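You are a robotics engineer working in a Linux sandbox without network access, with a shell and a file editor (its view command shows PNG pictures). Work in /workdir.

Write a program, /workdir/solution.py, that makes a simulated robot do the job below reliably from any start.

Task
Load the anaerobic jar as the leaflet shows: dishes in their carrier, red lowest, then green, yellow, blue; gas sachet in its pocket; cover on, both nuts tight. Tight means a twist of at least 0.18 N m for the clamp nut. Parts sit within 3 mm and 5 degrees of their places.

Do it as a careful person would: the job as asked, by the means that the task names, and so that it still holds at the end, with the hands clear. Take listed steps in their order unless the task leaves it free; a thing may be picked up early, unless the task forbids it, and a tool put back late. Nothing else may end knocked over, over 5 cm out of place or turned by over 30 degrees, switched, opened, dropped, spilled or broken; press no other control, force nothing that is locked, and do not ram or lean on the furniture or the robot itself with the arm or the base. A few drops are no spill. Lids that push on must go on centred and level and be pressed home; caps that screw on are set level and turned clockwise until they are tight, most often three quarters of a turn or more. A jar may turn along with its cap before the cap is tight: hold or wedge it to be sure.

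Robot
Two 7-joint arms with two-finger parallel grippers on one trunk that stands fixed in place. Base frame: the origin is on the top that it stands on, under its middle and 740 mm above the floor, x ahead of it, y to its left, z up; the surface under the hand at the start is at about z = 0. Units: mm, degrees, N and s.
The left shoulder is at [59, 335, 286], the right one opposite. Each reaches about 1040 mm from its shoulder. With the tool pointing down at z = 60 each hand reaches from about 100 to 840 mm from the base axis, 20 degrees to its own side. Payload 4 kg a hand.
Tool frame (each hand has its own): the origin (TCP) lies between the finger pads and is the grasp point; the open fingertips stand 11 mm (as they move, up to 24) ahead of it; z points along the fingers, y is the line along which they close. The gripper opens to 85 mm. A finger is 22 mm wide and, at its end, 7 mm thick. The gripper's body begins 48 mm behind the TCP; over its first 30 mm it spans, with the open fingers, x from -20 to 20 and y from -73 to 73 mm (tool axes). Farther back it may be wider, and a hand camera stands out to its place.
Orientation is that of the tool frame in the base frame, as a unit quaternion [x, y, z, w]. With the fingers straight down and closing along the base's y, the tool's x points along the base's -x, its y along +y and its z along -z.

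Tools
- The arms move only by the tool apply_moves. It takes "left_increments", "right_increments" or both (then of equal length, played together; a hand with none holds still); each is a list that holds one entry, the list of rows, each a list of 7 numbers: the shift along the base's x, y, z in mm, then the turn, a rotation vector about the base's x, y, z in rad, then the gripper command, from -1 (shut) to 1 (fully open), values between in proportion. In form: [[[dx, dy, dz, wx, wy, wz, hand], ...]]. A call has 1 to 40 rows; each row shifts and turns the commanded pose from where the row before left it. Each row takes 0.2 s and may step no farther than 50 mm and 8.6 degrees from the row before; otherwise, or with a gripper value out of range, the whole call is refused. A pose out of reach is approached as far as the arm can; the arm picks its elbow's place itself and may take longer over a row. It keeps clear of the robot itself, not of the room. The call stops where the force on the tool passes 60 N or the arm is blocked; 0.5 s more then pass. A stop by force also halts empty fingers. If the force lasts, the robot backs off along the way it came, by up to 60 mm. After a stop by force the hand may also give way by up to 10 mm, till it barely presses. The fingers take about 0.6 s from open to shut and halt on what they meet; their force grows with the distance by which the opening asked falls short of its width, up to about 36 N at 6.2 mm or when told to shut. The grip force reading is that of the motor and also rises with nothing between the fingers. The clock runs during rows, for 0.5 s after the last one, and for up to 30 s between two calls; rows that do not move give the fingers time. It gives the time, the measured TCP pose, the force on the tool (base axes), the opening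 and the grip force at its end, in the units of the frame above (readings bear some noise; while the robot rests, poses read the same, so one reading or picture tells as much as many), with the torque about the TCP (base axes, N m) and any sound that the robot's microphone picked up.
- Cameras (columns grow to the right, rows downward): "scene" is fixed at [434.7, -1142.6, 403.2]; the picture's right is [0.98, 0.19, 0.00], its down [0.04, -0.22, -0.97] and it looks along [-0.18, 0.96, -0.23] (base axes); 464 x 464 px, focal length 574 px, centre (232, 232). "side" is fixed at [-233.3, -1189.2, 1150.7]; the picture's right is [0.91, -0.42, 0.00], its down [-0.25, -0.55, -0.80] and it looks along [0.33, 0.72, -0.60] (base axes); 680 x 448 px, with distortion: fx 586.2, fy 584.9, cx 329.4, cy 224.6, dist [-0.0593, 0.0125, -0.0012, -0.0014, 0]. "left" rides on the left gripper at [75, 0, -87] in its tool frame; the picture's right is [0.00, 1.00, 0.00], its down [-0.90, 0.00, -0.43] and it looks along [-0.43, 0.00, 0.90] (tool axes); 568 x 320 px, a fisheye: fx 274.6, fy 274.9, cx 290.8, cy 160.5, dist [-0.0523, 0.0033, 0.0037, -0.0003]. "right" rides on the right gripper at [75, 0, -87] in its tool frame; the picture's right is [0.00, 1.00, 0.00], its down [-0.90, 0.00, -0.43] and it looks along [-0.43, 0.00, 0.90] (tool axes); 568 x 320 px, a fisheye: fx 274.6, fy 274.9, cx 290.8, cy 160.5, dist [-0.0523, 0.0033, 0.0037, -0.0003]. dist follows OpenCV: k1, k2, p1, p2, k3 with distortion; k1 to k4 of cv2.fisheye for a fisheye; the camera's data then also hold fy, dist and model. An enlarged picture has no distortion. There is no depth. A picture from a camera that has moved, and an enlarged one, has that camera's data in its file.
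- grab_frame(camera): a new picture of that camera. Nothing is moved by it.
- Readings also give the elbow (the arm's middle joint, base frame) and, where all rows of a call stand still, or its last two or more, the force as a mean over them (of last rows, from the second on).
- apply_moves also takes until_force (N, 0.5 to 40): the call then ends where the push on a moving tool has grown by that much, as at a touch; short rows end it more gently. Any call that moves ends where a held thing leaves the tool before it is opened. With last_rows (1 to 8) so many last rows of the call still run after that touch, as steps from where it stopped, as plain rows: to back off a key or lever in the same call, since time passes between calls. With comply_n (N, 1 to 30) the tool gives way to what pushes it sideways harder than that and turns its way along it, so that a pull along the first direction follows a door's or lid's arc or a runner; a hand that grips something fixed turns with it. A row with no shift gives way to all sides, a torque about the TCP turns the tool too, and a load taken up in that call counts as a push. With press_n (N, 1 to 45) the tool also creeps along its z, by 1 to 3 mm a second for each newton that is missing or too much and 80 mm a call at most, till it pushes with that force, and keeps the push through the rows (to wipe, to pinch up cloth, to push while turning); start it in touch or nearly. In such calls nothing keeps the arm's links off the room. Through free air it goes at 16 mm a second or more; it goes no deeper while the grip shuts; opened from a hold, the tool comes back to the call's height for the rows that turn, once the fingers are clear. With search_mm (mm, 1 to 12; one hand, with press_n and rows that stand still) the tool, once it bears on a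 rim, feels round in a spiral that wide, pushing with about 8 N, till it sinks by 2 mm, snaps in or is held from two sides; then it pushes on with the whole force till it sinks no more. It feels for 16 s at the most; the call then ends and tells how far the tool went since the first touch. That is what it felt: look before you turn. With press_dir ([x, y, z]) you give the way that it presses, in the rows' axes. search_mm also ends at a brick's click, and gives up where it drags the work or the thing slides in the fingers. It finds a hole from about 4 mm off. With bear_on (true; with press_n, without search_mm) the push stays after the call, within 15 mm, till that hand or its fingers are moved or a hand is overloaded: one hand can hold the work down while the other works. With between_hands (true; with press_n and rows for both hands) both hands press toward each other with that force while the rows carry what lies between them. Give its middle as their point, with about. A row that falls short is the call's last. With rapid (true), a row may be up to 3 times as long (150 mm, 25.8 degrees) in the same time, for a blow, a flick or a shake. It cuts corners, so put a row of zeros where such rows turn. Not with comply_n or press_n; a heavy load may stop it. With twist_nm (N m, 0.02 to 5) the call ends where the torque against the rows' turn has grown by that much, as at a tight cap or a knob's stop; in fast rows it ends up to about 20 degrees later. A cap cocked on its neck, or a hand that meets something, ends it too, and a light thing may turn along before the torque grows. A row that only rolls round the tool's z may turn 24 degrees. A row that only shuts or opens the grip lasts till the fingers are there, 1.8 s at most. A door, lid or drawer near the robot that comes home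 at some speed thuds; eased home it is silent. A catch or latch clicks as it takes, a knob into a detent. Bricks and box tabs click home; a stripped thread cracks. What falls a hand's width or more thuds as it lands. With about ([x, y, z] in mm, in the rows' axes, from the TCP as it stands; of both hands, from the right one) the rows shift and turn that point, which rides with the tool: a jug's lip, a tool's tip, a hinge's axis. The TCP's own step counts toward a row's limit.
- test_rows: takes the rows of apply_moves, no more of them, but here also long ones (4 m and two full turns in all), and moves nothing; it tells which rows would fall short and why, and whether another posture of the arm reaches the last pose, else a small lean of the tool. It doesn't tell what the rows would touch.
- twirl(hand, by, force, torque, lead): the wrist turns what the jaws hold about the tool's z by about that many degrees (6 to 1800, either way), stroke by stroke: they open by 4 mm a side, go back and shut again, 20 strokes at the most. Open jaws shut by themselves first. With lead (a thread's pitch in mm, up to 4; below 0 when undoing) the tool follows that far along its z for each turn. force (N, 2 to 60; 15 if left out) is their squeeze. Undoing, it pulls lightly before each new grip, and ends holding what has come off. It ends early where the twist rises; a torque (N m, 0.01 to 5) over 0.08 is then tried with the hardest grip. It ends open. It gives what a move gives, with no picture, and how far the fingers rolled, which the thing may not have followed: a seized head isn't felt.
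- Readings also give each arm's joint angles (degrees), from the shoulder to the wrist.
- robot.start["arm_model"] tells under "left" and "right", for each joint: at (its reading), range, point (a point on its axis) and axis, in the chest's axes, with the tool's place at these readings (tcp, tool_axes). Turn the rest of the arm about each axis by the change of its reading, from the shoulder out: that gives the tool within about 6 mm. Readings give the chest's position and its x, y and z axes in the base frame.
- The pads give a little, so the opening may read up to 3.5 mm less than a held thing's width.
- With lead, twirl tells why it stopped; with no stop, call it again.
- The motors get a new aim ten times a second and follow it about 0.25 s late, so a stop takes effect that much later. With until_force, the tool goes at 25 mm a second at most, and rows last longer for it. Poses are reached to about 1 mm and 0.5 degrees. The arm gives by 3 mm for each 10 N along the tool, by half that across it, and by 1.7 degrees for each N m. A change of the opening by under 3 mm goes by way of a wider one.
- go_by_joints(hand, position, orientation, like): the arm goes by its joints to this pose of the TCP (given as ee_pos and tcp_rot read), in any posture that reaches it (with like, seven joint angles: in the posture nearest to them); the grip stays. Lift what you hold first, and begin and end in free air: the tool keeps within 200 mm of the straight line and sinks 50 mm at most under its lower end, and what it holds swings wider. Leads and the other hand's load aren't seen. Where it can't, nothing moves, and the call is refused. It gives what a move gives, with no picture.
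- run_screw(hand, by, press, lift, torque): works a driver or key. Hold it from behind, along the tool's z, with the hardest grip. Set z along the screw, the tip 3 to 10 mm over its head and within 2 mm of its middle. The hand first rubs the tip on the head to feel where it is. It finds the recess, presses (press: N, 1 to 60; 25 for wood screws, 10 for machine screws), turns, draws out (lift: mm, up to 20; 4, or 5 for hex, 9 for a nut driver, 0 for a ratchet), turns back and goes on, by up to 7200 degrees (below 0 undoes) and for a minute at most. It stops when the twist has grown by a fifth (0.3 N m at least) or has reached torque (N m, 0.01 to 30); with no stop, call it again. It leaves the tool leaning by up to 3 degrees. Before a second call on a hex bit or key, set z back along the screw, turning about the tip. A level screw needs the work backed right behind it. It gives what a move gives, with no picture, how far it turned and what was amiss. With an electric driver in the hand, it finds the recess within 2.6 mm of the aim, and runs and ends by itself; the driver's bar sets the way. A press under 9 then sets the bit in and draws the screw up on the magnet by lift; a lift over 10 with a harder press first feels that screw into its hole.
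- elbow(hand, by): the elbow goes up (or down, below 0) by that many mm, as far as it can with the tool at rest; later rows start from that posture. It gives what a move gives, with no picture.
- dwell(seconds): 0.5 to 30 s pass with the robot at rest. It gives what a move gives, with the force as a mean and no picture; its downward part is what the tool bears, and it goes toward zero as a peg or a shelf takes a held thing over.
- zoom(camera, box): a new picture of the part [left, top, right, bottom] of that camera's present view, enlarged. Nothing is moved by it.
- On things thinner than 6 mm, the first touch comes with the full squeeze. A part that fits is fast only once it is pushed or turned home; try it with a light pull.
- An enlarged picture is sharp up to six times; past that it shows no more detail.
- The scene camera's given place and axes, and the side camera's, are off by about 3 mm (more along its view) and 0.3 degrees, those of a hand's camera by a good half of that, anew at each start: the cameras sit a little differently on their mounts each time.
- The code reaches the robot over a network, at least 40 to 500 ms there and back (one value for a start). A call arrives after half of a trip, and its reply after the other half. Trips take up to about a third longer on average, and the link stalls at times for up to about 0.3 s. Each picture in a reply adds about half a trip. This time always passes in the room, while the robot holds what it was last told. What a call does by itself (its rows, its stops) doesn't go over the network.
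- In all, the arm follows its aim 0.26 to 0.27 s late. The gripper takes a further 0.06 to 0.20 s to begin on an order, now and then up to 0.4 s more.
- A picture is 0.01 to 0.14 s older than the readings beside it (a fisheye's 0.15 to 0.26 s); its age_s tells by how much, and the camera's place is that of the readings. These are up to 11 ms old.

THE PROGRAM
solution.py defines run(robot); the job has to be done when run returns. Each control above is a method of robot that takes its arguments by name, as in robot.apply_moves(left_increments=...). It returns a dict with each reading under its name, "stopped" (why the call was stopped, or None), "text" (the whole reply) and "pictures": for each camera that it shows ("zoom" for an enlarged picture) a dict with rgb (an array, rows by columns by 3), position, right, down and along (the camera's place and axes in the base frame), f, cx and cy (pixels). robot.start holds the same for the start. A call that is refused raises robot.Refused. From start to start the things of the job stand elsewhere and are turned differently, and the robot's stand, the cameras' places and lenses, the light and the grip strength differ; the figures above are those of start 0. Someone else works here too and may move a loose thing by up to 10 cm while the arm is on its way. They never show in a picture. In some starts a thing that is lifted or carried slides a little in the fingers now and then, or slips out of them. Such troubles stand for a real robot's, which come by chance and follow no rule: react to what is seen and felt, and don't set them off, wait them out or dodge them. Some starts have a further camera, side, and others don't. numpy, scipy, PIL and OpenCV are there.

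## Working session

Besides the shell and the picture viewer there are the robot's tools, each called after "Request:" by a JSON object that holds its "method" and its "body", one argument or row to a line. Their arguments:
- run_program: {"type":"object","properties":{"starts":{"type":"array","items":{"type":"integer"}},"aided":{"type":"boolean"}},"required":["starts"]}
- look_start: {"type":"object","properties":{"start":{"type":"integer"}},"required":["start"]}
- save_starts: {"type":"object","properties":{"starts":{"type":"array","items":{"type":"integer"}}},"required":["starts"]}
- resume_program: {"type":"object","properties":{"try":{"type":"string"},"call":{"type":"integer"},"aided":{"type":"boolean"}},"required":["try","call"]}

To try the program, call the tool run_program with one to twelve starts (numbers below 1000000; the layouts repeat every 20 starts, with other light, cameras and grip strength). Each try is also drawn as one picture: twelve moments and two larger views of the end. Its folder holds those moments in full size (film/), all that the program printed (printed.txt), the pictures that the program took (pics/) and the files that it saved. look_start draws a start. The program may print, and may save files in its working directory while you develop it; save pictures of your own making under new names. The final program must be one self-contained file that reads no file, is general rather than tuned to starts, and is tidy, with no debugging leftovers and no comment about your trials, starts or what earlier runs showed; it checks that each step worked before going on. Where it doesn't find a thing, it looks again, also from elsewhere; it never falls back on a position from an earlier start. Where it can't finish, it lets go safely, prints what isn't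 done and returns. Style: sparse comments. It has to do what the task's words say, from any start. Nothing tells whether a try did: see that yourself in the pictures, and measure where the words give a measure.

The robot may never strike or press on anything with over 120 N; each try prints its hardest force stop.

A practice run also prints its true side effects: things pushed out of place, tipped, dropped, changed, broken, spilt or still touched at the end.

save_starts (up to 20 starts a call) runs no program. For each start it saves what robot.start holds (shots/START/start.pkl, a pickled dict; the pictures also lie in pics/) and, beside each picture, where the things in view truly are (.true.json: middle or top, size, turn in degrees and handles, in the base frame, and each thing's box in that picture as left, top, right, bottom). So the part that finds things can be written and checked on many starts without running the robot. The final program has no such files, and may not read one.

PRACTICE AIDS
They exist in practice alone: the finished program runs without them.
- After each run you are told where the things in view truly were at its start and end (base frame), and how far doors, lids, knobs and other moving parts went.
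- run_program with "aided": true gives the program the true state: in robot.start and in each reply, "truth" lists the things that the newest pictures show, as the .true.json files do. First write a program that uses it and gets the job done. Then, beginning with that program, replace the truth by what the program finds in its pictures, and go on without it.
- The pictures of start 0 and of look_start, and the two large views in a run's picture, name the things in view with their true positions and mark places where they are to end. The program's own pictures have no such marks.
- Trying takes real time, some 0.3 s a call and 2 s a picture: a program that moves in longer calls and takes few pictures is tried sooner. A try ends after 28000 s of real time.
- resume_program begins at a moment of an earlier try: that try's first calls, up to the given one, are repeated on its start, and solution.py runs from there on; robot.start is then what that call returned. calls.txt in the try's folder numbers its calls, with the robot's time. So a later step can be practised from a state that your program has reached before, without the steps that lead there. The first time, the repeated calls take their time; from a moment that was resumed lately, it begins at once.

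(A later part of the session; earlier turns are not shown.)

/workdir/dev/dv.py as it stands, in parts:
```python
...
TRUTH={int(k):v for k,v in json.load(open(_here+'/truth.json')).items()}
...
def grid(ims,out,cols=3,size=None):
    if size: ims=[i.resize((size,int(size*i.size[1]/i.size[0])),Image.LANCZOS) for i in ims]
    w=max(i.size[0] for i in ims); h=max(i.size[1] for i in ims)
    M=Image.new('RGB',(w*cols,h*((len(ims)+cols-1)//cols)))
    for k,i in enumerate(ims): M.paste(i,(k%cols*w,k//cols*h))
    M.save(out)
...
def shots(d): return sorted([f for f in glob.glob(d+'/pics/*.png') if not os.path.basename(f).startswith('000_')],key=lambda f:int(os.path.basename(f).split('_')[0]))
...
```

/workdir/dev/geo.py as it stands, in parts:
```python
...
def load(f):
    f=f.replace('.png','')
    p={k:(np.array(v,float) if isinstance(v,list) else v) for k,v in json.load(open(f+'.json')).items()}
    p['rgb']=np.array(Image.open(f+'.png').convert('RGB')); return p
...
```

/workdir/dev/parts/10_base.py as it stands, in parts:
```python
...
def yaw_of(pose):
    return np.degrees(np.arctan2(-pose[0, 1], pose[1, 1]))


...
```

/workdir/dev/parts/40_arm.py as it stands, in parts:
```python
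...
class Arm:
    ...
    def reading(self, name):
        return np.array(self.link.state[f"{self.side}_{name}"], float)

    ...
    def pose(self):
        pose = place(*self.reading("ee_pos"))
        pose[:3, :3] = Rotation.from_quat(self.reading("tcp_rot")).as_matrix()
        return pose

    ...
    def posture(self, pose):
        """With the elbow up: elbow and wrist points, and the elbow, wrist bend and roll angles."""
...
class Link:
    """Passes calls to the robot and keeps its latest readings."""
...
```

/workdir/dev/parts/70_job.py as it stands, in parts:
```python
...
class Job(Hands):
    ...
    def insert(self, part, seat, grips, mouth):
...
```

```bash
cd /workdir/dev; cat parts/50_plan.py parts/60_hands.py parts/70_job.py
```

```text
# ---------------------------------------------------------------- planning

CRUISE = 150.0


class Scene:
    """What stands where, and which poses of the hands keep clear of it."""

    def __init__(self, arms):
        self.arms = arms
        self.jar, self.carrier = Part("jar", JAR), Part("carrier", CARRIER)
        self.sachet, self.stand, self.cover = Part("sachet", SACHET), Part("sachet stand", STAND), Part("cover", COVER)
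        self.dishes = [Part(f"{colour} dish", kind) for colour, kind in DISHES.items()]
        self.nuts = [Part("first nut", NUT), Part("second nut", NUT)]
        self.parts = [self.jar, self.carrier, *self.dishes, self.sachet, self.stand, self.cover, *self.nuts]
        self.surroundings = np.zeros((0, 3))

    def held_by(self, arm):
        return next((part for part in self.parts if part.holder is arm), None)

    def shape(self, part, bare=False):
        """The edges that the part shows as things stand; bare leaves out those of the dishes in it."""
        stack = [dish for dish in self.dishes if dish.holder is part]
        if stack:
            def edges(eye):
                own = past_stack(carrier_edges(eye), stack[-1].offset[2, 3] + 12, eye)
                return own if bare else np.vstack([own, moved_edges(stack[-1].kind.edges, stack[-1].offset, eye)])
            return edges
        if part is self.jar and self.cover.holder is part:
            return closed_jar_edges
        if part is self.sachet and isinstance(part.holder, Part):
            return functools.partial(sachet_edges, lowest=30 if part.holder is self.stand else 60)
        return part.kind.edges

    def obstacles(self, arm=None, without=None, close=None):
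        """Points, each with the margin to keep from it; the hand may come right up to the part called close."""
        groups = [(self.surroundings, 12.0)]
        for part in self.parts:
            if part.offset is not None and not any(part.rides_on(other) for other in (without, *self.arms) if other):
                groups.append((carry(part.pose, part.kind.solid), 1.0 if close and part.rides_on(close) else 6.0))
        for other in self.arms:
            if arm and other is not arm:
                groups.append((carry(other.rest, np.vstack([box_points(*box, 30) for box in hand_boxes(60)])), 35.0))
        return np.vstack([np.column_stack([points, np.full(len(points), margin)]) for points, margin in groups])


def clearance(pose, opening, obstacles, load=None):
    """The least room round the hand and its load, beyond the margins."""
    local = (obstacles[:, :3] - pose[:3, 3]) @ pose[:3, :3]
    near = np.hypot(local[:, 0], local[:, 1]) < 165
    boxes = hand_boxes(opening)
    if load:
        points = carry(load.offset, load.kind.solid)
        boxes.append((points.min(0), points.max(0)))
    low, high = np.array(boxes).transpose(1, 0, 2)[:, :, None]
    outside = np.maximum(np.maximum(low - local[near], local[near] - high), 0)
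    return float(np.min(np.linalg.norm(outside, axis=2) - obstacles[near, 3], initial=25.0))


def rate(arm, pose, opening, obstacles, load=None):
    """How good a working pose is, up to 1; at 0 or below it cannot be used."""
    reach = min(arm.reach(pose), arm.reach(at_height(pose, max(pose[2, 3], CRUISE + 30))))
    if reach <= 0:
        return -1.0
    room = clearance(pose, opening, obstacles, load)
    return 0.2 + 0.65 * reach + 0.15 * ramp(room, 0, 15) if room > 0 else -1.0


class Move:
    def __init__(self, score, arm=None, grip=None, source=None, goal=None):
        self.score, self.arm, self.grip, self.source, self.goal = score, arm, grip, source, goal


class Planner:
    """Chooses the arm and the grip for a move, and a stop on the bench where no single grip does it."""

    def __init__(self, scene, part, receiver=None, barred=()):
        self.scene, self.part, self.barred = scene, part, barred
        self.loose = {arm: scene.obstacles(arm, part, part.holder) for arm in scene.arms}
        self.tight = {arm: scene.obstacles(arm, part, receiver) for arm in scene.arms}
        self.known = {}

    def rated(self, arm, pose, opening, obstacles):
        if any(arm is other and apart(pose, bad) < 15 and np.linalg.norm(turn_between(pose, bad)) < 10
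               for other, bad in self.barred):
            return -1.0
        key = (arm.side, opening, obstacles is self.loose, *np.round(pose[:3].ravel(), 2))
            self.known[key] = rate(arm, pose, opening, obstacles[arm])

    def takes(self, source, grips):
        for arm, grip, twin in itertools.product(self.scene.arms, grips, self.part.twins(source)):
            score = self.rated(arm, twin @ grip.pose, grip.width + 18, self.loose)
            if score > 0:
                yield Move(score, arm, grip, twin)

    def ends(self, goal, grips):
        """The arms and grips that can set the part down at the goal."""
        options = [Move(self.rated(arm, goal @ grip.pose, grip.width + 6, self.tight), arm, grip, goal=goal)
                   for arm in self.scene.arms for grip in grips]
        return [option for option in options if option.score > 0]

    def direct(self, source, ends):
        moves = [Move(-1.0)]
        for end, twin in itertools.product(ends, self.part.twins(source)):
            score = self.rated(end.arm, twin @ end.grip.pose, end.grip.width + 18, self.loose)
            if score > 0:
                worth = min(score, end.score) + 0.1 * (score + end.score - 2) - end.grip.cost
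                moves.append(Move(worth, end.arm, end.grip, twin, end.goal))
        return max(moves, key=lambda move: move.score)

    def free_spots(self, near):
        obstacles = self.scene.obstacles(without=self.part)
        spots = box_points((160, -300, 0), (560, 400, 0), 20)[:, :2]
        room = cKDTree(obstacles[:, :2]).query(spots)[0] - self.part.kind.radius
        worth = np.minimum(room, 70) - np.linalg.norm(spots - near[:2, 3], axis=1) / 15
        chosen = []
        for k in np.argsort(-worth):
            if room[k] > 25 and all(np.linalg.norm(spots[k] - other) > 55 for other in chosen):
                chosen.append(spots[k])
        return chosen[:16]

    def by_way_of(self, onward, takes=None):
        """The best move to a free spot, given how well things go on from there."""
        source = self.part.pose
        takes = takes or sorted(self.takes(source, self.part.kind.grips), key=lambda move: move.grip.cost - move.score)
        takes = [move for arm in self.scene.arms for move in [take for take in takes if take.arm is arm][:4]]
        best = Move(-1.0)
        for (x, y), yaw in itertools.product(self.free_spots(source), range(0, self.part.kind.period, 30)):
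            spot = place(x, y, 0, yaw)
            ahead = onward(spot)
            for take in takes if ahead > best.score else ():
                there = self.rated(take.arm, spot @ take.grip.pose, take.grip.width + 10, self.loose)
                first = min(take.score, there) - take.grip.cost
                score = min(first, ahead) + 0.1 * (first + ahead - 2) - apart(spot, source) / 4000
                if min(there, ahead) > 0 and score > best.score:
                    best = Move(score, take.arm, take.grip, take.source, spot)
        return best


# ---------------------------------------------------------------- moving and looking

class Hands:
    """Takes the arms about the bench and measures parts with their cameras."""

    def __init__(self, robot):
        self.link = Link(robot)
        self.arms = [Arm(self.link, side) for side in ("left", "right")]
        self.scene = Scene(self.arms)
        self.barred = []

    def hang(self, arm, pose):
        """How far the hand or its load comes below the TCP."""
        load = self.scene.held_by(arm)
        points = [[0, 0, tip_ahead(0)], *(carry(load.offset, load.kind.solid) if load else [])]
        return -np.min(np.array(points) @ pose[2, :3])

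    def above(self, arm, pose, level=CRUISE):
        return at_height(pose, max(pose[2, 3], level + self.hang(arm, pose)))

    def route(self, arm, goal):
        obstacles, load = self.scene.obstacles(), self.scene.held_by(arm)
        hub = tool(370, 220 * arm.outward, 0, 180)
        for level, stops in itertools.product((CRUISE, CRUISE + 70, CRUISE + 140), ([], [hub])):
            marks = [self.above(arm, pose, level) for pose in (arm.pose, *stops, goal)]
            way = [pose for start, end in zip(marks, marks[1:]) for pose in arm.sweep(start, end)]
            room = [clearance(pose, arm.opening, obstacles, load) for pose in way]
            if min(room) > min(0, room[0] - 1, room[-1] - 1) and arm.can_follow([*way, goal]):
                return [*way, goal]
        self.barred.append((arm, goal))
        raise Trouble("the hand has no way there")

    def go(self, arm, poses, **options):
        stopped = arm.follow(poses, **options)
        load = self.scene.held_by(arm)
        if load and arm.opening < load.width - 6:
            load.pass_to(None)
            load.offset = place(*load.pose[:2, 3], 0, yaw_of(load.pose))
            raise Trouble(f"the {load.name} slipped out of the fingers")
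        if stopped:
            raise Trouble(f"the {arm.side} arm was stopped: {stopped}")

    def travel(self, arm, goal):
        for other in self.arms:
            if other is not arm and apart(other.pose, other.rest) + abs(other.pose[2, 3] - other.rest[2, 3]) > 20:
                self.go(other, self.route(other, other.rest))
        self.go(arm, self.route(arm, goal), pause=2)
        note(arm.side, "at", arm.pose, "elbow", arm.reading("elbow").round(), "off", round(np.linalg.norm(arm.reading("elbow") - arm.posture(goal)[0])), "q7", arm.reading("joint angles")[6])  #dev
        if np.linalg.norm(arm.pose[:3, 3] - goal[:3, 3]) > 8 or np.linalg.norm(turn_between(arm.pose, goal)) > 4:
            self.barred.append((arm, goal))
            raise Trouble(f"the {arm.side} arm fell short")

    def viewpoint(self, arm, part, attitude, angle):
        """The pose with this attitude from which the camera has the part at that angle from the tool's axis."""
        middle = carry(part.pose, [0, 0, part.kind.height / 2])
        pose = self.above(arm, at_height(attitude, 0), max(CRUISE, part.pose[2, 3] + part.kind.height + 15))
        if part.kind.radius > 60 and not self.scene.held_by(arm):
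            pose = raised(pose, 45)
        eye, ray = carry(pose, CAMERA_AT), pose[:3, :3] @ [-np.sin(np.radians(angle)), 0, np.cos(np.radians(angle))]
        return place(*(middle - eye - ray * (middle[2] - eye[2]) / ray[2])) @ pose

    def viewpoints(self, part, arms, liked=None):
        """Arms and poses for a look at the part, the handiest first."""
        found = []
        for arm in arms:
            load, start = self.scene.held_by(arm), arm.pose if liked is None else liked
            attitude = start if load else tool(0, 0, 0, yaw_of(start))
            angles = (20, 8, 32) if not load else (0,) if load.kind is COVER else (6, 12)
            obstacles = self.scene.obstacles(arm)
            for yaw, angle in itertools.product(range(-180, 180, 30), angles):
                pose = self.viewpoint(arm, part, place(yaw=yaw) @ attitude, angle)
                score = rate(arm, pose, arm.opening, obstacles, load)
                if score > 0:
                    effort = abs(yaw) / 700 + abs(angle - angles[0]) / 150 + apart(pose, arm.pose) / 3000
                    found.append((score - effort - 0.1 * (apart(arm.pose, arm.rest) < 20), arm, pose))
        return [(arm, pose) for _, arm, pose in sorted(found, key=lambda entry: -entry[0])]

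    def close_up(self, arm, part, margin):
        points = carry(part.pose, part.kind.solid)
        pixels = arm.first_view.project(carry(arm.first_view.tool @ inverse(arm.pose), points))
        size = np.array(arm.first_view.rgb.shape[1::-1])
        spare = margin * arm.first_view.focal[0] / np.linalg.norm(points.mean(0) - carry(arm.pose, CAMERA_AT))
        half = np.minimum(max(48, np.ptp(pixels, axis=0).max() / 2 + spare), size / 2)
        centre = np.clip((pixels.min(0) + pixels.max(0)) / 2, half, size - half)
        reply = self.link.call("zoom", camera=arm.side, box=[int(v) for v in (*(centre - half), *(centre + half))])
        view = View(reply["pictures"]["zoom"], arm.mount, arm.pose, arm.opening)
        view.index = self.link.shots  #dev
        load = self.scene.held_by(arm)
        if load and load is not part:
            view.hide(carry(load.pose, load.kind.solid))
        return view

    def match(self, view, part, spread, turned, free=FLAT):
        """Looks for the part in the view near where it should be, and notes its place."""
        edges, period = self.scene.shape(part), part.kind.period
        yaws = np.arange(-min(turned, period / 2), min(turned, period / 2) + 0.1, 5 if part.kind.radius < 60 else 3)
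        try:
            fits = [fit([view], edges, start, free) for start in [part.pose, *search(view, edges, part.pose, spread, yaws)]]
        except Trouble:
            return False
        pose, share = max(fits, key=lambda entry: entry[1], default=(None, 0))
        note("match", part.name, "pic", view.index, pose, "share", share, [round(f[1], 2) for f in fits], "was", part.pose)  #dev
        keep(view, part, pose, share)  #dev
        if share < 0.55:
            return False
        part.seen_at(pose)
        return True

    def find(self, part, arms=None, liked=None, spread=14, turned=180):
        """Goes to look at the part, from another side too if need be; returns the arm and its view."""
        tried = []
        for arm, pose in self.viewpoints(part, arms or self.arms, liked):
            if len(tried) < 3 and all(abs(wrap(yaw_of(pose) - yaw)) > 50 for yaw in tried):
                tried.append(yaw_of(pose))
                self.travel(arm, pose)
                view = self.close_up(arm, part, spread)
                if self.match(view, part, spread, turned):
                    return arm, view
        raise Trouble(f"the {part.name} is not where it was")

    def calibrate(self, arm):
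        """Finds how the camera sits on the hand from views of the jar at different wrist angles."""
        jar, views = self.scene.jar, []
        options = [pose for _, pose in self.viewpoints(jar, [arm])]
        chosen = options[:1]
        while options and len(chosen) < 3:
            chosen.append(max(options, key=lambda pose: min(100, *(abs(wrap(yaw_of(pose) - yaw_of(other))) for other in chosen))))
        for pose in sorted(chosen, key=lambda pose: abs(arm.posture(pose)[4] - arm.posture(arm.pose)[4])):
            self.travel(arm, pose)
            view = self.close_up(arm, jar, 12)
            if self.match(view, jar, 14, 180 if not views else 9, LEVEL):
                views.append(view)
                jar.offset[2, 3] = 0.0
        if len(views) < 2:
            raise Trouble("the jar is not where it was")
        pose, share = fit(views, JAR.edges, jar.pose, ranges=(4, 3, 2, 1.5, 0.8, 0.6), mounts=True)
        note("calibrated", arm.side, arm.mount, pose, share)  #dev
        jar.seen_at(pose)


# ---------------------------------------------------------------- the job

class Job(Hands):
    def pick(self, move, part):
        arm, width = move.arm, move.grip.width
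        change = inverse(part.pose) @ move.source @ move.grip.pose
        arm.grip = 2 * (width + 18) / FULL_OPENING - 1
        self.travel(arm, raised(part.pose @ change, 45))
        if not self.match(self.close_up(arm, part, 6), part, 6, 5):
            raise Trouble(f"the {part.name} is not where it was")
        pose = part.pose @ change
        self.go(arm, [raised(pose, 25)], step=12)
        self.go(arm, [raised(pose, 5)], step=5, until_force=4)
        self.go(arm, [pose], step=2, until_force=4)
        note("grip at", arm.pose, "err", arm.pose[:3, 3] - pose[:3, 3], turn_between(arm.pose, pose))  #dev
        arm.set_opening(0)
        note("closed", arm.opening, arm.reading("ft_force"), arm.reading("grasp_force"), arm.pose)  #dev
        if not width - 5 < arm.opening < width + 2.5:
            raise Trouble(f"the fingers did not close on the {part.name}")
        part.pass_to(arm)
        part.width, expected = arm.opening, inverse(change)
        part.offset[1, 3] = expected[1, 3]
        self.go(arm, [raised(arm.pose, 12)], step=6)

    def check_hold(self, arm, part):
        view = self.close_up(arm, part, 6)
        pose, share = fit([view], self.scene.shape(part), part.pose, FREE, stiffness=0.3)
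        keep(view, part, pose, share)  #dev
        change = inverse(part.pose) @ pose
        note("in hand", part.name, "pic", view.index, "moved", change[:3, 3], turn_between(np.eye(4), change), "share", share)  #dev

    def lower(self, arm, part, goal, mouth):
        """Lets the held part down to its goal; mouth is how far above that it enters its guide."""
        pose = goal @ inverse(part.offset)
        for height, step in ((mouth + 8, 5), (mouth + 2.5, 2), (mouth - 6, 1.5), (3, 4), (-2.5, 1)):
            if height < arm.pose[2, 3] - pose[2, 3]:
                stopped = arm.follow([raised(pose, height)], step=step, until_force=3)
                note("  lower", height, "off", arm.pose[:3, 3] - pose[:3, 3], turn_between(arm.pose, pose), arm.reading("ft_force"), arm.opening)  #dev
                if stopped:
                    break
        return arm.pose[2, 3] - pose[2, 3]

    def let_go(self, arm, part, holder):
        arm.set_opening(part.width + 9)
        part.pass_to(holder)
        self.go(arm, [raised(arm.pose, 20)], step=8, until_force=6)

    def set_down(self, move, part):
        self.travel(move.arm, raised(move.goal @ inverse(part.offset), 30))
        self.lower(move.arm, part, move.goal, 0)
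        self.let_go(move.arm, part, None)
        part.offset = move.goal

    def bring(self, part, receiver, seat, grips):
        """Picks the part up in a grip that suits its seat, after moving it on the bench if none does."""
        self.find(part, turned=10)
        for _ in range(3):
            planner = Planner(self.scene, part, receiver, self.barred)
            ends = planner.ends(receiver.pose @ seat, grips)
            move = planner.direct(part.pose, ends)
            note("plan", part.name, move.score, move.arm and (move.arm.side, move.grip.pitch))  #dev
            if move.score < 0.4 and part.holder is None:
                detour = planner.by_way_of(lambda spot: planner.direct(spot, ends).score)
                note("detour", detour.score, detour.arm and (detour.arm.side, detour.grip.pitch), detour.goal)  #dev
                if detour.score > max(0, move.score):
                    self.pick(detour, part)
                    self.set_down(detour, part)
                    continue
            if move.arm:
                self.pick(move, part)
                return move.arm
        raise Trouble(f"no grip takes the {part.name} to its place")

    def aim(self, arm, part, receiver, seat):
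        self.find(receiver, [arm], receiver.pose @ seat @ inverse(part.offset), 8, 5)
        self.check_hold(arm, part)
        return receiver.pose @ seat

    def load_dish(self, dish):
        carrier = self.scene.carrier
        seat = place(z=TRAY + DISH_HEIGHT * self.scene.dishes.index(dish))
        arm = self.bring(dish, carrier, seat, DISH_GRIPS[:2])
        goal = self.aim(arm, dish, carrier, seat)
        aside = goal @ place(0, -7) @ inverse(dish.offset)
        self.travel(arm, raised(aside, 112 - seat[2, 3]))
        self.go(arm, [raised(aside, 76 - seat[2, 3])], step=5, until_force=3)
        left = self.lower(arm, dish, goal, 65 - seat[2, 3])
        note("left", left)  #dev
        self.let_go(arm, dish, carrier)
        self.verify(arm, dish, carrier)

    def verify(self, arm, part, receiver):
        _, view = self.find(receiver, [arm], None, 6, 5)
        self.match(view, part, 6, 10)
        note("seated", part.name, part.offset)  #dev

    def insert(self, part, seat, grips, mouth):
        jar = self.scene.jar
        arm = self.bring(part, jar, seat, grips)
        goal = self.aim(arm, part, jar, seat)
        self.travel(arm, raised(goal @ inverse(part.offset), STUD_TOP + 10 - seat[2, 3]))
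        left = self.lower(arm, part, goal, mouth)
        note("left", left)  #dev
        return arm

    def work(self):
        scene = self.scene
        for arm in self.arms[::-1]:
            self.go(arm, self.route(arm, arm.rest))
        for arm in self.arms:
            self.calibrate(arm)
        self.find(scene.carrier)
        for dish in scene.dishes:
            self.load_dish(dish)
        for part, seat, grips, mouth in ((scene.carrier, place(0, SEAT_Y, JAR_FLOOR), CARRIER.grips[:10], 7),
                                         (scene.sachet, place(0, POCKET_Y, JAR_FLOOR), SACHET.grips, 53),
                                         (scene.cover, place(z=RIM), COVER.grips, 20)):
            arm = self.insert(part, seat, grips, mouth)
            self.let_go(arm, part, scene.jar)
            self.verify(arm, part, scene.jar)
```

```bash
cd /workdir/dev; cat dv.py devrun.py build_dev.sh collect2.py; ls; ls ../runs; for s in 21 34; do echo == $s; cat ../runs/013_start$s/log.txt | cut -c1-220 | tail -12; cat ../runs/013_start$s/calls.txt | cut -c1-260; done
```

```text
import json,glob,os,sys,pickle
from PIL import Image, ImageDraw
_here=os.path.dirname(os.path.abspath(__file__))
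for _f in sorted(glob.glob(_here+'/parts/*.py')): exec(compile(open(_f).read(),_f,'exec'))
np.set_printoptions(suppress=True,linewidth=200,precision=2)
TRUTH={int(k):v for k,v in json.load(open(_here+'/truth.json')).items()}
def loadview(f,mount=None,opening=85.0):
    f=f.replace('.png','')
    p=json.load(open(f+'.json')); p['rgb']=np.array(Image.open(f+'.png').convert('RGB'))
    cam=place(*p['position']); cam[:3,:3]=np.column_stack([p[k] for k in ('right','down','along')])
    rel=place(75,0,-87); rel[:3,:3]=np.column_stack([[0,1,0],[-0.9024,0,-0.4309],[-0.4309,0,0.9024]])
    v=View(p,np.zeros(6) if mount is None else mount,cam@inverse(rel),opening); v.name=f; return v
def overlay(view,shape,pose,up=1,col=(0,255,0)):
    im=Image.fromarray(view.rgb.astype(np.uint8)); im=im.resize((im.size[0]*up,im.size[1]*up),Image.BICUBIC); d=ImageDraw.Draw(im)
    e,px,n,s=drawn(view,shape,pose)
    for u in (px+0.5)*up-0.5: d.rectangle([u[0],u[1],u[0]+1,u[1]+1],fill=col)
    return im
def grid(ims,out,cols=3,size=None):
    if size: ims=[i.resize((size,int(size*i.size[1]/i.size[0])),Image.LANCZOS) for i in ims]
    w=max(i.size[0] for i in ims); h=max(i.size[1] for i in ims)
    M=Image.new('RGB',(w*cols,h*((len(ims)+cols-1)//cols)))
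    for k,i in enumerate(ims): M.paste(i,(k%cols*w,k//cols*h))
    M.save(out)
def show(p): return np.r_[p[:3,3],yaw_of(p),tilt_of(p)]
def ortho(view,pose,z,x0,x1,y0,y1,res,ticks=10):
    U,V=np.meshgrid(np.arange(x0,x1,res),np.arange(y1,y0,-res))
    im=Image.fromarray(view.sample(view.project(carry(pose,np.stack([U,V,np.full_like(U,z)],-1)))).clip(0,255).astype(np.uint8))
    d=ImageDraw.Draw(im)
    if ticks:
        for x in np.arange(np.ceil(x0/ticks)*ticks,x1,ticks):
            d.text(((x-x0)/res,0),str(int(x)),fill=(255,255,0))
            for y in np.arange(np.ceil(y0/ticks)*ticks,y1,ticks): d.rectangle([(x-x0)/res,(y1-y)/res,(x-x0)/res+1,(y1-y)/res+1],fill=(0,255,0))
        for y in np.arange(np.ceil(y0/ticks)*ticks,y1,ticks): d.text((0,(y1-y)/res),str(int(y)),fill=(255,255,0))
    return im
def geofit(views,make,g0,pose,free=FLAT,ranges=(2,1,0.7,0.5),mounts=()):
    # make(g) -> shape; fits the geometry dict too
    keys=list(g0); g=dict(g0); free=list(free)
    for w in ranges:
        data=[]
        for v in views:
            eye=carry(inverse(pose),v.camera[:3,3]); E=make(g)(eye)
            tagged=np.column_stack([E,np.arange(len(E))])
            pts,found,n,st=trace(v,lambda e:E,pose,w)
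            idx=[int(np.argmin(np.abs(E[:,:3]-p).sum(1))) for p in pts]
            D=[]
            for k in keys:
                for eps in (1e-4,-1e-4):
                    E2=make({**g,k:g[k]+eps})(eye)
                    if len(E2)==len(E): break
                D.append((E2[idx,:3]-E[idx,:3])/eps)
            data.append((v,pts,np.array(D).reshape(len(keys),len(pts),3),found,n,st))
        def res(x):
            c=np.zeros(6); c[free]=x[:len(free)]; P=pose@shift(c); dg=x[len(free):len(free)+len(keys)]; out=[]
            ms=x[len(free)+len(keys):].reshape(-1,6)
            for v,pts,D,found,n,st in data:
                m=next((ms[i] for i,mm in enumerate(mounts) if mm is v.mount),None)
                out.append(np.sum((v.project(carry(P,pts+np.tensordot(dg,D,1)),m)-found)*n,1)*np.sqrt(st))
            return np.concatenate(out)
        x0=np.r_[np.zeros(len(free)+len(keys)),np.ravel(mounts)]
        prior=np.r_[np.full(len(free)+len(keys),0.05),np.tile([.3,.3,.3,3,3,3],len(mounts))]
        Jm=np.column_stack([(res(x0+0.01*e)-res(x0))/0.01 for e in np.eye(len(x0))]); x=x0
        for wd in w*np.array([1,.7,.5,.3,.25,.25,.25]):
            m=res(x); Wt=Jm.T/(1+(m/wd)**2)**2
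            x=x-np.linalg.solve(Wt@Jm+np.diag(prior**2),Wt@m+prior**2*x)
        class r: pass
        r.x=x; r.fun=res(x)
        c=np.zeros(6); c[free]=r.x[:len(free)]; pose=pose@shift(c)
        for i,k in enumerate(keys): g[k]+=r.x[len(free)+i]
        for i,m in enumerate(mounts): m[:]=r.x[len(free)+len(keys):].reshape(-1,6)[i]
    print('pose',show(pose),'mad',np.median(np.abs(r.fun)).round(3),{k:round(float(v),2) for k,v in g.items()},*mounts)
    return pose,g
def shots(d): return sorted([f for f in glob.glob(d+'/pics/*.png') if not os.path.basename(f).startswith('000_')],key=lambda f:int(os.path.basename(f).split('_')[0]))
def kept(run):
    d=glob.glob(f'{_here}/../runs/{run:03d}_*')[0] if isinstance(run,int) else f'{_here}/../runs/{run}'
    out=[]
    for k in pickle.load(open(d+'/kept.pkl','rb')):
        fs=shots(d)[k['index']-1:k['index']]
        if not fs: continue
        v=loadview(fs[0],k['mount']); v.tool=k['tool']; v.clear=np.unpackbits(k['clear'])[:v.clear.size].reshape(v.clear.shape)
        k['view']=v; k['run']=os.path.basename(d); out.append(k)
    return out
def kind_of(name): return DISHES[name.split()[0]] if 'dish' in name else {'jar':JAR,'carrier':CARRIER,'sachet':SACHET,'cover':COVER,'nut':NUT}[name.split()[-1]]
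def sheet(ks,cols=5,size=320,out='../pics/m.png',edges=True):
    ims=[]
    for k in ks:
        im=overlay(k['view'],kind_of(k['name']).edges,k['pose']) if edges and k['pose'] is not None else Image.fromarray(k['view'].rgb.astype(np.uint8))
        im.thumbnail((size,size),Image.LANCZOS); ImageDraw.Draw(im).text((2,2),f"{k['run'][:3]} {k['index']} {k['name']} {k['share']:.2f}",fill=(255,255,0)); ims.append(im)
    grid(ims,out,cols)
def multifit(items,make,g0,ranges=(2,1.2,0.8,0.6,0.5)):
    # items: dicts with views, pose, free, tag ; make(g,tag)->shape
    keys=list(g0); g=dict(g0)
    for w in ranges:
        rows=[]; off=len(keys); cols=[]
        for it in items:
            cols.append(off); off+=len(it['free'])
        Js,rs,ws=[],[],[]
        for it,c0 in zip(items,cols):
            for v in it['views']:
                pose=it['pose']; eye=carry(inverse(pose),v.camera[:3,3]); E=make(g,it.get('tag'))(eye)
                pts,found,n,st=trace(v,lambda e:E,pose,w)
                idx=cKDTree(E[:,:3]).query(pts)[1]
                f=lambda P,X:np.sum((v.project(carry(P,X))-found)*n,1)
                r=f(pose,pts); J=np.zeros((len(r),off))
                for i,k in enumerate(keys):
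                    for eps in (1e-4,-1e-4):
                        E2=make({**g,k:g[k]+eps},it.get('tag'))(eye)
                        if len(E2)==len(E): break
                    J[:,i]=(f(pose,E2[idx,:3])-r)/eps
                for i,a in enumerate(it['free']):
                    c=np.zeros(6); c[a]=0.01; J[:,c0+i]=(f(pose@shift(c),pts)-r)/0.01
                Js.append(J); rs.append(r); ws.append(st)
        J,r,st=np.vstack(Js),np.concatenate(rs),np.concatenate(ws); x=np.zeros(off); prior=np.full(off,0.15)
        for wd in w*np.array([1,.7,.5,.3,.25,.25,.25]):
            m=r+J@x; Wt=J.T*(st/(1+(m/wd)**2)**2)
            x=x-np.linalg.solve(Wt@J+np.diag(prior**2),Wt@m+prior**2*x)
        for i,k in enumerate(keys): g[k]+=x[i]
        for it,c0 in zip(items,cols):
            c=np.zeros(6); c[list(it['free'])]=x[c0:c0+len(it['free'])]; it['pose']=it['pose']@shift(c)
    m=r+J@x
    print('mad',np.median(np.abs(m[st>.5])).round(3),'share',np.mean(st*(np.abs(m)<.45)).round(2),{k:round(float(v),2) for k,v in g.items()})
    return g
KEPT=[]
def keep(view,part,pose,share):
    import pickle
    KEPT.append(dict(index=view.index,name=part.name,mount=view.mount.copy(),tool=view.tool,prior=part.pose,pose=pose,share=share,clear=np.packbits(view.clear),held=isinstance(part.holder,Arm),holder=getattr(part.holder,'name',None)))
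    pickle.dump(KEPT,open('kept.pkl','wb'))
def truth_scene(scene,T):
    for p,n in zip([scene.jar,scene.carrier,*scene.dishes,scene.sachet,scene.stand,scene.cover,*scene.nuts],['jar','carrier',*TINTS,'sachet','sachet','cover','nut1','nut2']):
        p.offset=place(*T[n][:2],5 if p is scene.sachet else 0,T[n][2])
    scene.sachet.pass_to(scene.stand)
    pts=[drum(55,330,(60,335)),drum(55,330,(60,-335)),drum(45,400)]
    if 'leaflet' in T:
        g=np.array([(x,-96.5+150*t,265*t) for x in np.arange(-210,211,10) for t in np.linspace(0,1,30)])
        pts.append(carry(place(*T['leaflet'][:2],0,T['leaflet'][2]),g))
    scene.surroundings=np.vstack(pts)
def run(robot):
    import sys,traceback
    sys.stdout=open('log.txt','w',buffering=1); np.set_printoptions(suppress=True,linewidth=200)
    T=min(TRUTH.values(),key=lambda o:np.linalg.norm(np.subtract(o['L'],robot.start['left_ee_pos'])))
    job=Job(robot); truth_scene(job.scene,T)
    try: job.work()
    except Exception: traceback.print_exc(file=sys.stdout)
#!/bin/bash
# usage: build_dev.sh extra.py parts...
cd /workdir/dev; extra=$1; shift
cat "$@" > ../solution.py
echo "TRUTH = $(cat truth.json)" >> ../solution.py
cat $extra >> ../solution.py
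def run(robot):
    import sys,traceback
    sys.stdout=open('log.txt','w',buffering=1); np.set_printoptions(suppress=True,linewidth=200)
    job=Job(robot)
    try:
        for arm in job.arms[::-1]: job.go(arm,job.route(arm,arm.rest),pause=1)
        for arm in job.arms:
            o=arm.outward
            for pose in (None,tool(340,230*o,350,180),tool(390,130*o,350,-110*o)):
                if pose is not None: job.travel(arm,pose)
                job.link.call('grab_frame',camera=arm.side)
    except Exception: traceback.print_exc(file=sys.stdout)
base0.py
build_dev.sh
collect.py
collect2.py
devrun.py
dv.py
f1.py
g1.py
g2.py
g3.py
g4.py
g5.py
geo.py
m0.pkl
mktruth.py
mock.py
mont.py
nut_test.py
nut_test2.py
p1.py
parts
t1.py
tab.py
truth.json
002_start0
003_start0
004_start0
005_start0
006_start0
007_start0
007_start14
008_start0
008_start14
009_start3
010_start3
011_start3
012_start3
013_start20
013_start21
013_start22
013_start23
013_start25
013_start26
013_start27
013_start32
013_start33
013_start34
== 21
Traceback (most recent call last):
  File "solution.py", line 1055, in run
    for arm in job.arms[::-1]: job.go(arm,job.route(arm,arm.rest),pause=1)
                                          ~~~~~~~~~^^^^^^^^^^^^^^
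  File "solution.py", line 796, in route
    raise Trouble("the hand has no way there")
<run_path>.Trouble: the hand has no way there
1 0.1 s test_rows
2 3.9 s apply_moves
3 4.0 s test_rows
4 4.0 s test_rows
5 4.1 s test_rows
6 4.2 s test_rows
7 4.2 s test_rows
8 4.3 s test_rows
== 34
Traceback (most recent call last):
  File "solution.py", line 1055, in run
    for arm in job.arms[::-1]: job.go(arm,job.route(arm,arm.rest),pause=1)
                                          ~~~~~~~~~^^^^^^^^^^^^^^
  File "solution.py", line 796, in route
    raise Trouble("the hand has no way there")
<run_path>.Trouble: the hand has no way there
1 0.1 s test_rows
2 4.3 s apply_moves
3 4.5 s test_rows
4 4.7 s test_rows
5 4.9 s test_rows
6 5.2 s test_rows
7 5.4 s test_rows
8 5.7 s test_rows
```

```bash
cd /workdir/dev; cat mock.py p1.py nut_test2.py; ls ../runs/013_start20 ../runs/013_start20/pics; ls ../shots
```

```text
import sys,pickle,numpy as np,os
from scipy.spatial.transform import Rotation as R
os.makedirs('/tmp/mock',exist_ok=True); os.chdir('/tmp/mock')
G={}; exec(compile(open('/workdir/solution.py').read(),'solution.py','exec'),G)
class Mock:
    class Refused(Exception): pass
    def __init__(s,i):
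        s.start=pickle.load(open(f'/workdir/shots/{i}/start.pkl','rb')); s.s={k:v for k,v in s.start.items() if k not in('pictures','arm_model')}; s.w=30; s.pics=0
    def apply_moves(s,**k):
        for side in('left','right'):
            for r in k.get(side+'_increments',[[]])[0]:
                assert np.linalg.norm(r[:3])<=50 and np.degrees(np.linalg.norm(r[3:6]))<=8.6 and abs(r[6])<=1,r
                s.s[side+'_ee_pos']=list(np.add(s.s[side+'_ee_pos'],r[:3])); s.s[side+'_tcp_rot']=list((R.from_rotvec(r[3:6])*R.from_quat(s.s[side+'_tcp_rot'])).as_quat())
                s.s[side+'_width']=(r[6]+1)*42.5 if r[6]>-1 else s.w
                s.s['time']+=max(0.2,np.linalg.norm(r[:3])/25 if 'until_force' in k else 0)
        s.s['time']+=0.8
        return dict(s.s)
    def test_rows(s,**k): return {'every row is in reach':1}
    def zoom(s,camera,box):
        s.pics+=1; assert 0<=box[0]<box[2]<=568 and 0<=box[1]<box[3]<=320,box
        T=np.eye(4); T[:3,3]=s.s[camera+'_ee_pos']; T[:3,:3]=R.from_quat(s.s[camera+'_tcp_rot']).as_matrix()
        return {'pictures':{'zoom':dict(rgb=np.random.randint(0,255,(568,568,3)),position=T[:3,:3]@[75,0,-87]+T[:3,3],right=T[:3,1],down=T[:3,:3]@[-.9024,0,-.4309],along=T[:3,:3]@[-.4309,0,.9024],f=300,cx=284,cy=284)}}
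    def __getattr__(s,n): return lambda **k: dict(s.s)
for i in map(int,sys.argv[1:]):
    m=Mock(i)
    G['search']=lambda v,e,p,*a,**k:[p]; G['fit']=lambda v,e,p,*a,**k:(p,0.9)
    op=G['Job'].pick if 'op' not in globals() else op
    def pick(self,move,part): m.w=move.grip.width; return op(self,move,part)
    G['Job'].pick=pick
    so=sys.stdout; G['run'](m); sys.stdout=so
    L=open('log.txt').read(); print(i,round(m.s['time']),m.pics,L[L.index('Traceback'):] if 'Traceback' in L else 'ok')
from dv import *
import time
class FakeRobot:
    def __init__(s,i): s.start=pickle.load(open(f'../shots/{i}/start.pkl','rb'))
def truth_scene(scene,T):
    for p,n in zip([scene.jar,scene.carrier,*scene.dishes,scene.sachet,scene.stand,scene.cover,*scene.nuts],['jar','carrier',*COLOURS,'sachet','sachet','cover','nut1','nut2']):
        p.offset=place(*T[n][:2],5 if p is scene.sachet else 0,T[n][2])
    scene.sachet.pass_to(scene.stand)
    pts=[drum(55,330,(60,335)),drum(55,330,(60,-335)),drum(45,400)]
    if 'leaflet' in T:
        g=box_points((-210,0,0),(210,1,0),8); 
        g=np.array([(x,-96.5+150*t,265*t) for x in np.arange(-210,211,10) for t in np.linspace(0,1,30)])
        pts.append(carry(place(*T['leaflet'][:2],0,T['leaflet'][2]),g))
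    scene.surroundings=np.vstack(pts)
def desc(m): return 'none' if m.arm is None else f"{m.score:.2f}{m.arm.side[0]}{m.grip.pitch or ''}"
if __name__=='__main__':
  for i in range(20):
    t=time.time()
    link=Link(FakeRobot(i)); arms=[Arm(link,s) for s in('left','right')]; sc=Scene(arms); truth_scene(sc,TRUTH[i]); out=[]
    seat=sc.jar.pose@place(0,SEAT_Y,JAR_FLOOR)
    pc=Planner(sc,sc.carrier,sc.jar); ends=pc.ends(seat,CARRIER.grips[:10])
    def loadable(spot):
        return min(pc.direct(spot,ends).score,max(pc.rated(a,spot@place(z=TRAY)@g.pose,63,pc.loose) for a in arms for g in DISH.grips[:2]))
    s=loadable(sc.carrier.pose); out.append(f'load {s:.2f}')
    if s<0.5:
        m=pc.by_way_of(loadable); out.append('->'+desc(m)); sc.carrier.offset=m.goal
    def do(part,rec,goal,grips):
        P=Planner(sc,part,rec); e=P.ends(rec.pose@goal,grips); m=P.direct(part.pose,e); o=part.name[:6]+' '+desc(m)
        if m.score<0.4 and part is not sc.sachet: o+='->'+desc(P.by_way_of(lambda s:P.direct(s,e).score))
        out.append(o); part.holder,part.offset=rec,goal
    for k,d in enumerate(sc.dishes): do(d,sc.carrier,place(z=TRAY+15*k),DISH.grips[:2])
    do(sc.carrier,sc.jar,place(0,SEAT_Y,JAR_FLOOR),CARRIER.grips[:10])
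    do(sc.sachet,sc.jar,place(0,POCKET_Y,JAR_FLOOR),SACHET.grips)
    do(sc.cover,sc.jar,place(z=RIM),COVER.grips)
    for n,x in zip(sc.nuts,(83,-83)): do(n,sc.jar,place(x,0,127),[g for g in NUT.grips if g.pitch==0])
    print(i,' | '.join(out),round(time.time()-t,1))
def run(robot):
    import sys,traceback,pickle
    sys.stdout=open('log.txt','w',buffering=1); np.set_printoptions(suppress=True,linewidth=200)
    now=dict(robot.start)
    class R:
        start=pickle.load(open('/workdir/shots/3/start.pkl','rb'))
        def __getattr__(s,n): return getattr(robot,n)
    job=Job(R()); job.link.state.update(now); arm=job.arms[1]; arm.grip=-0.1
    def rep(t):
        r=job.link.reply
        note(t,arm.pose,'q7',arm.reading('joint angles')[6],arm.opening,arm.reading('ft_force'),arm.reading('wrist_torque'),{k:v for k,v in r.items() if ('allow' in k or 'mean' in k) and 'right' in k})
    def roll(by,step,grip,dz=0):
        n=int(np.ceil(abs(by)/step)); return [[0,0,dz/n,0,0,-np.radians(by/n),grip]]*n
    try:
        rep('start')
        r=job.link.call('elbow',hand='right',by=200); rep('elbow'); print(arm.reading('elbow'),arm.posture(arm.pose))
        x,y,z=429.9,-18.6,164.5
        arm.follow([tool(x,y,z,yaw_of(arm.pose))],step=3); rep('down')
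        q7=arm.reading('joint angles')[6]
        arm.play(roll(-30*round((q7+105)/30),23.9,arm.grip)); rep('back')
        for k in range(10):
            arm.set_opening(0); rep('shut')
            st=None
            if k<5: st=arm.play(roll(210,23.9,-1,-0.58),twist_nm=0.1); rep('turned'); turned=210
            else:
                turned=0
                while turned<210 and not st:
                    st=arm.play(roll(15,5,-1,-0.04)+arm.still(2)); turned+=15; rep('  step')
                    if abs(arm.reading('wrist_torque')[2])>0.33: st='tight'
            if st: break
            z-=0.58; arm.set_opening(35); arm.play(roll(-210,23.9,arm.grip)); arm.follow([tool(x,y,z,yaw_of(arm.pose))],step=3); rep('back')
        arm.set_opening(36); rep('open')
        r=job.link.call('twirl',hand='right',by=360,force=25,torque=0.26,lead=1.0); rep('twirl'); print(r['text'][-400:])
    except Exception: traceback.print_exc(file=sys.stdout)
../runs/013_start20:
calls.txt
film
film.png
log.txt
pics
printed.txt
solution.py

../runs/013_start20/pics:
000_left.json
000_left.png
000_right.json
000_right.png
000_scene.json
000_scene.png
000_side.json
000_side.png
006_left.json
006_left.png
009_left.json
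009_left.png
013_left.json
013_left.png
014_right.json
014_right.png
020_right.json
020_right.png
024_right.json
024_right.png
0
1
10
11
12
13
14
15
16
17
18
19
2
3
4
5
6
7
8
9
```

```bash
cd /workdir/dev; cat > /tmp/a.py <<'E'
import sys; sys.path.insert(0,'/workdir/dev')
from dv import *
class F:
    def __init__(s,i): s.start=pickle.load(open(f'/workdir/shots/{i}/start.pkl','rb'))
for i in range(20):
    l=Link(F(i)); arms=[Arm(l,s) for s in('left','right')]
    print(i,*[f"| {a.pose[:3,3].round()} yaw {yaw_of(a.pose):.0f} q {a.reading('joint angles').round()} roll {a.posture(a.pose)[4]:.0f} sh {a.shoulder.round()}" for a in arms])
print([ (k,np.round(v,0) if k in('range',) else '') for k,v in l.reply['arm_model']['left'].items()])
E
python3 /tmp/a.py; cat ../runs/013_start21/printed.txt | head; cat ../runs/013_start21/pics/000_left.json | head -30
```

```text
0 | [378. 504. 317.] yaw -0 q [  -7.    8.   26.   97.   -4.   76. -147.] roll 151 sh [ 60. 330. 286.] | [376.  16. 335.] yaw -0 q [ 48.  22.   1.  74.  -0.  84. 133.] roll 132 sh [  60. -330.  286.]
1 | [461. 425. 367.] yaw -0 q [  32.   21.   68.   81.  -19.   90. -146.] roll 167 sh [ 60. 330. 286.] | [368. -80. 375.] yaw -0 q [ 28.  12. -14.  81.   3.  88. 138.] roll 141 sh [  60. -330.  286.]
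2 | [538.  76. 329.] yaw -0 q [ 17.  35. -23.  57.  13.  91. 144.] roll -152 sh [ 60. 330. 286.] | [ 458. -293.  328.] yaw -0 q [-42.  27. -72.  87.  26.  85. 149.] roll 175 sh [  60. -330.  286.]
3 | [467. 277. 342.] yaw -0 q [-26.  20. -48.  83.  14.  84. 159.] roll -173 sh [ 60. 330. 286.] | [365. -90. 376.] yaw -0 q [ 25.  11. -16.  82.   3.  88. 139.] roll 142 sh [  60. -330.  286.]
4 | [495. 474. 356.] yaw -0 q [  20.   29.   66.   74.  -26.   93. -138.] roll 162 sh [ 60. 330. 286.] | [376.  -6. 284.] yaw -0 q [ 45.  21.  -0.  85.   0.  74. 134.] roll 134 sh [  60. -330.  286.]
5 | [482. 252. 308.] yaw -0 q [-18.  22. -42.  85.  15.  79. 156.] roll -169 sh [ 60. 330. 286.] | [363. -99. 382.] yaw -0 q [ 21.  10. -20.  82.   3.  88. 139.] roll 143 sh [  60. -330.  286.]
6 | [423. 541. 383.] yaw -0 q [  -4.   16.   36.   76.   -9.   91. -140.] roll 150 sh [ 60. 330. 286.] | [376.  -6. 310.] yaw -0 q [ 45.  20.  -1.  81.   0.  79. 134.] roll 134 sh [  60. -330.  286.]
7 | [448. 307. 294.] yaw -0 q [-48.  38. -88.  94.  38.  86. 137.] roll -177 sh [ 60. 330. 286.] | [ 362. -101.  361.] yaw -0 q [ 21.  10. -19.  86.   3.  84. 140.] roll 143 sh [  60. -330.  286.]
8 | [422. 428. 358.] yaw -0 q [  44.   20.   84.   89.  -20.   89. -140.] roll 165 sh [ 60. 330. 286.] | [375.  35. 354.] yaw -0 q [ 50.  23.   2.  68.  -1.  88. 132.] roll 131 sh [  60. -330.  286.]
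9 | [433. 454. 371.] yaw -0 q [  -1.   11.   22.   83.   -4.   87. -157.] roll 162 sh [ 60. 330. 286.] | [372. -55. 383.] yaw -0 q [ 41.  14.  -0.  76.   0.  90. 139.] roll 139 sh [  60. -330.  286.]
10 | [412. 205. 304.] yaw -0 q [ -8.  12. -33.  96.   7.  74. 153.] roll -160 sh [ 60. 330. 286.] | [ 435. -149.  318.] yaw 0 q [ -3.  19. -40.  86.  13.  79. 142.] roll 154 sh [  60. -330.  286.]
11 | [410. 208. 345.] yaw -0 q [ -5.  10. -29.  90.   5.  82. 156.] roll -161 sh [ 60. 330. 286.] | [ 472. -269.  326.] yaw -0 q [-37.  34. -79.  84.  33.  89. 140.] roll 172 sh [  60. -330.  286.]
12 | [445. 114. 317.] yaw -0 q [  9.  21. -30.  82.  10.  80. 141.] roll -151 sh [ 60. 330. 286.] | [ 381. -258.  377.] yaw -0 q [125. -33.  71.  93.  31.  97. 128.] roll 167 sh [  60. -330.  286.]
13 | [434. 328. 280.] yaw -0 q [-53.  37. -88.  98.  37.  83. 139.] roll -180 sh [ 60. 330. 286.] | [368. -76. 349.] yaw -0 q [ 26.  13. -17.  85.   4.  83. 137.] roll 140 sh [  60. -330.  286.]
14 | [350. 520. 357.] yaw 0 q [ -13.    4.   22.   93.   -2.   83. -144.] roll 147 sh [ 60. 330. 286.] | [376.   3. 377.] yaw -0 q [ 48.  20.   3.  69.  -1.  91. 135.] roll 134 sh [  60. -330.  286.]
15 | [371. 272. 346.] yaw -0 q [120. -34.  70. 100.  32.  92. 128.] roll -169 sh [ 60. 330. 286.] | [369. -72. 368.] yaw -0 q [ 30.  13. -13.  81.   3.  86. 137.] roll 140 sh [  60. -330.  286.]
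16 | [384. 253. 308.] yaw -0 q [ -4.   5. -19. 102.   2.  74. 165.] roll -167 sh [ 60. 330. 286.] | [454. -74. 345.] yaw -0 q [ 13.  25. -33.  71.  13.  87. 136.] roll 147 sh [  60. -330.  286.]
17 | [453. 404. 371.] yaw -0 q [   9.   12.   25.   82.   -5.   87. -164.] roll 169 sh [ 60. 330. 286.] | [374. -38. 328.] yaw -0 q [ 40.  16.  -3.  83.   1.  81. 136.] roll 137 sh [  60. -330.  286.]
18 | [421. 184. 335.] yaw -0 q [-16.  17. -50.  88.  13.  81. 145.] roll -158 sh [ 60. 330. 286.] | [ 433. -154.  360.] yaw -0 q [ -1.  17. -36.  80.  10.  86. 145.] roll 155 sh [  60. -330.  286.]
19 | [412. 206. 340.] yaw -0 q [ -5.  11. -30.  90.   5.  81. 155.] roll -160 sh [ 60. 330. 286.] | [ 422. -182.  326.] yaw 0 q [-13.  17. -47.  89.  12.  80. 145.] roll 158 sh [  60. -330.  286.]
[('at', ''), ('range', array([[-175.,  175.],
       [-126.,  126.],
       [-175.,  175.],
       [   2.,  145.],
       [-175.,  175.],
       [-117.,  117.],
       [-175.,  175.]])), ('point', ''), ('axis', ''), ('slides', ''), ('tcp', ''), ('tool_axes', '')]
{"position": [341.0, 349.7, 393.6], "right": [0.0006, 1.0, 0.0008], "down": [0.902, -0.0008, 0.4319], "along": [0.4319, 0.0004, -0.902], "f": 274.6, "cx": 290.8, "cy": 160.5, "fy": 274.9, "dist": [-0.0523, 0.0033, 0.0037, -0.0003], "model": "fisheye", "age_s": 0.176}
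```

```bash
cd /workdir/dev; cat > /tmp/a.py <<'E'
import sys; sys.path.insert(0,'/workdir/dev')
from dv import *
d='../runs/013_start'+sys.argv[1]
ims=[Image.open(f) for f in shots(d)]
grid(ims,'../pics/m.png',3)
print(TRUTH[int(sys.argv[1])%20])
E
python3 /tmp/a.py 25
```

```text
{'jar': [349.0, 13.0, -84.0], 'carrier': [165.1, 178.8, 143.0], 'red': [202.0, 317.0, 160.0], 'green': [491.0, 144.0, 72.0], 'yellow': [179.0, 18.0, -155.0], 'blue': [289.0, -203.0, -100.0], 'sachet': [251.0, -308.0, -118.0], 'cover': [449.0, -294.0, -84.0], 'nut1': [271.0, 170.0, -96.0], 'nut2': [94.0, 9.0, -84.0], 'leaflet': [707.0, -26.0, -96.0], 'L': [481.8, 251.6, 307.5]}
```

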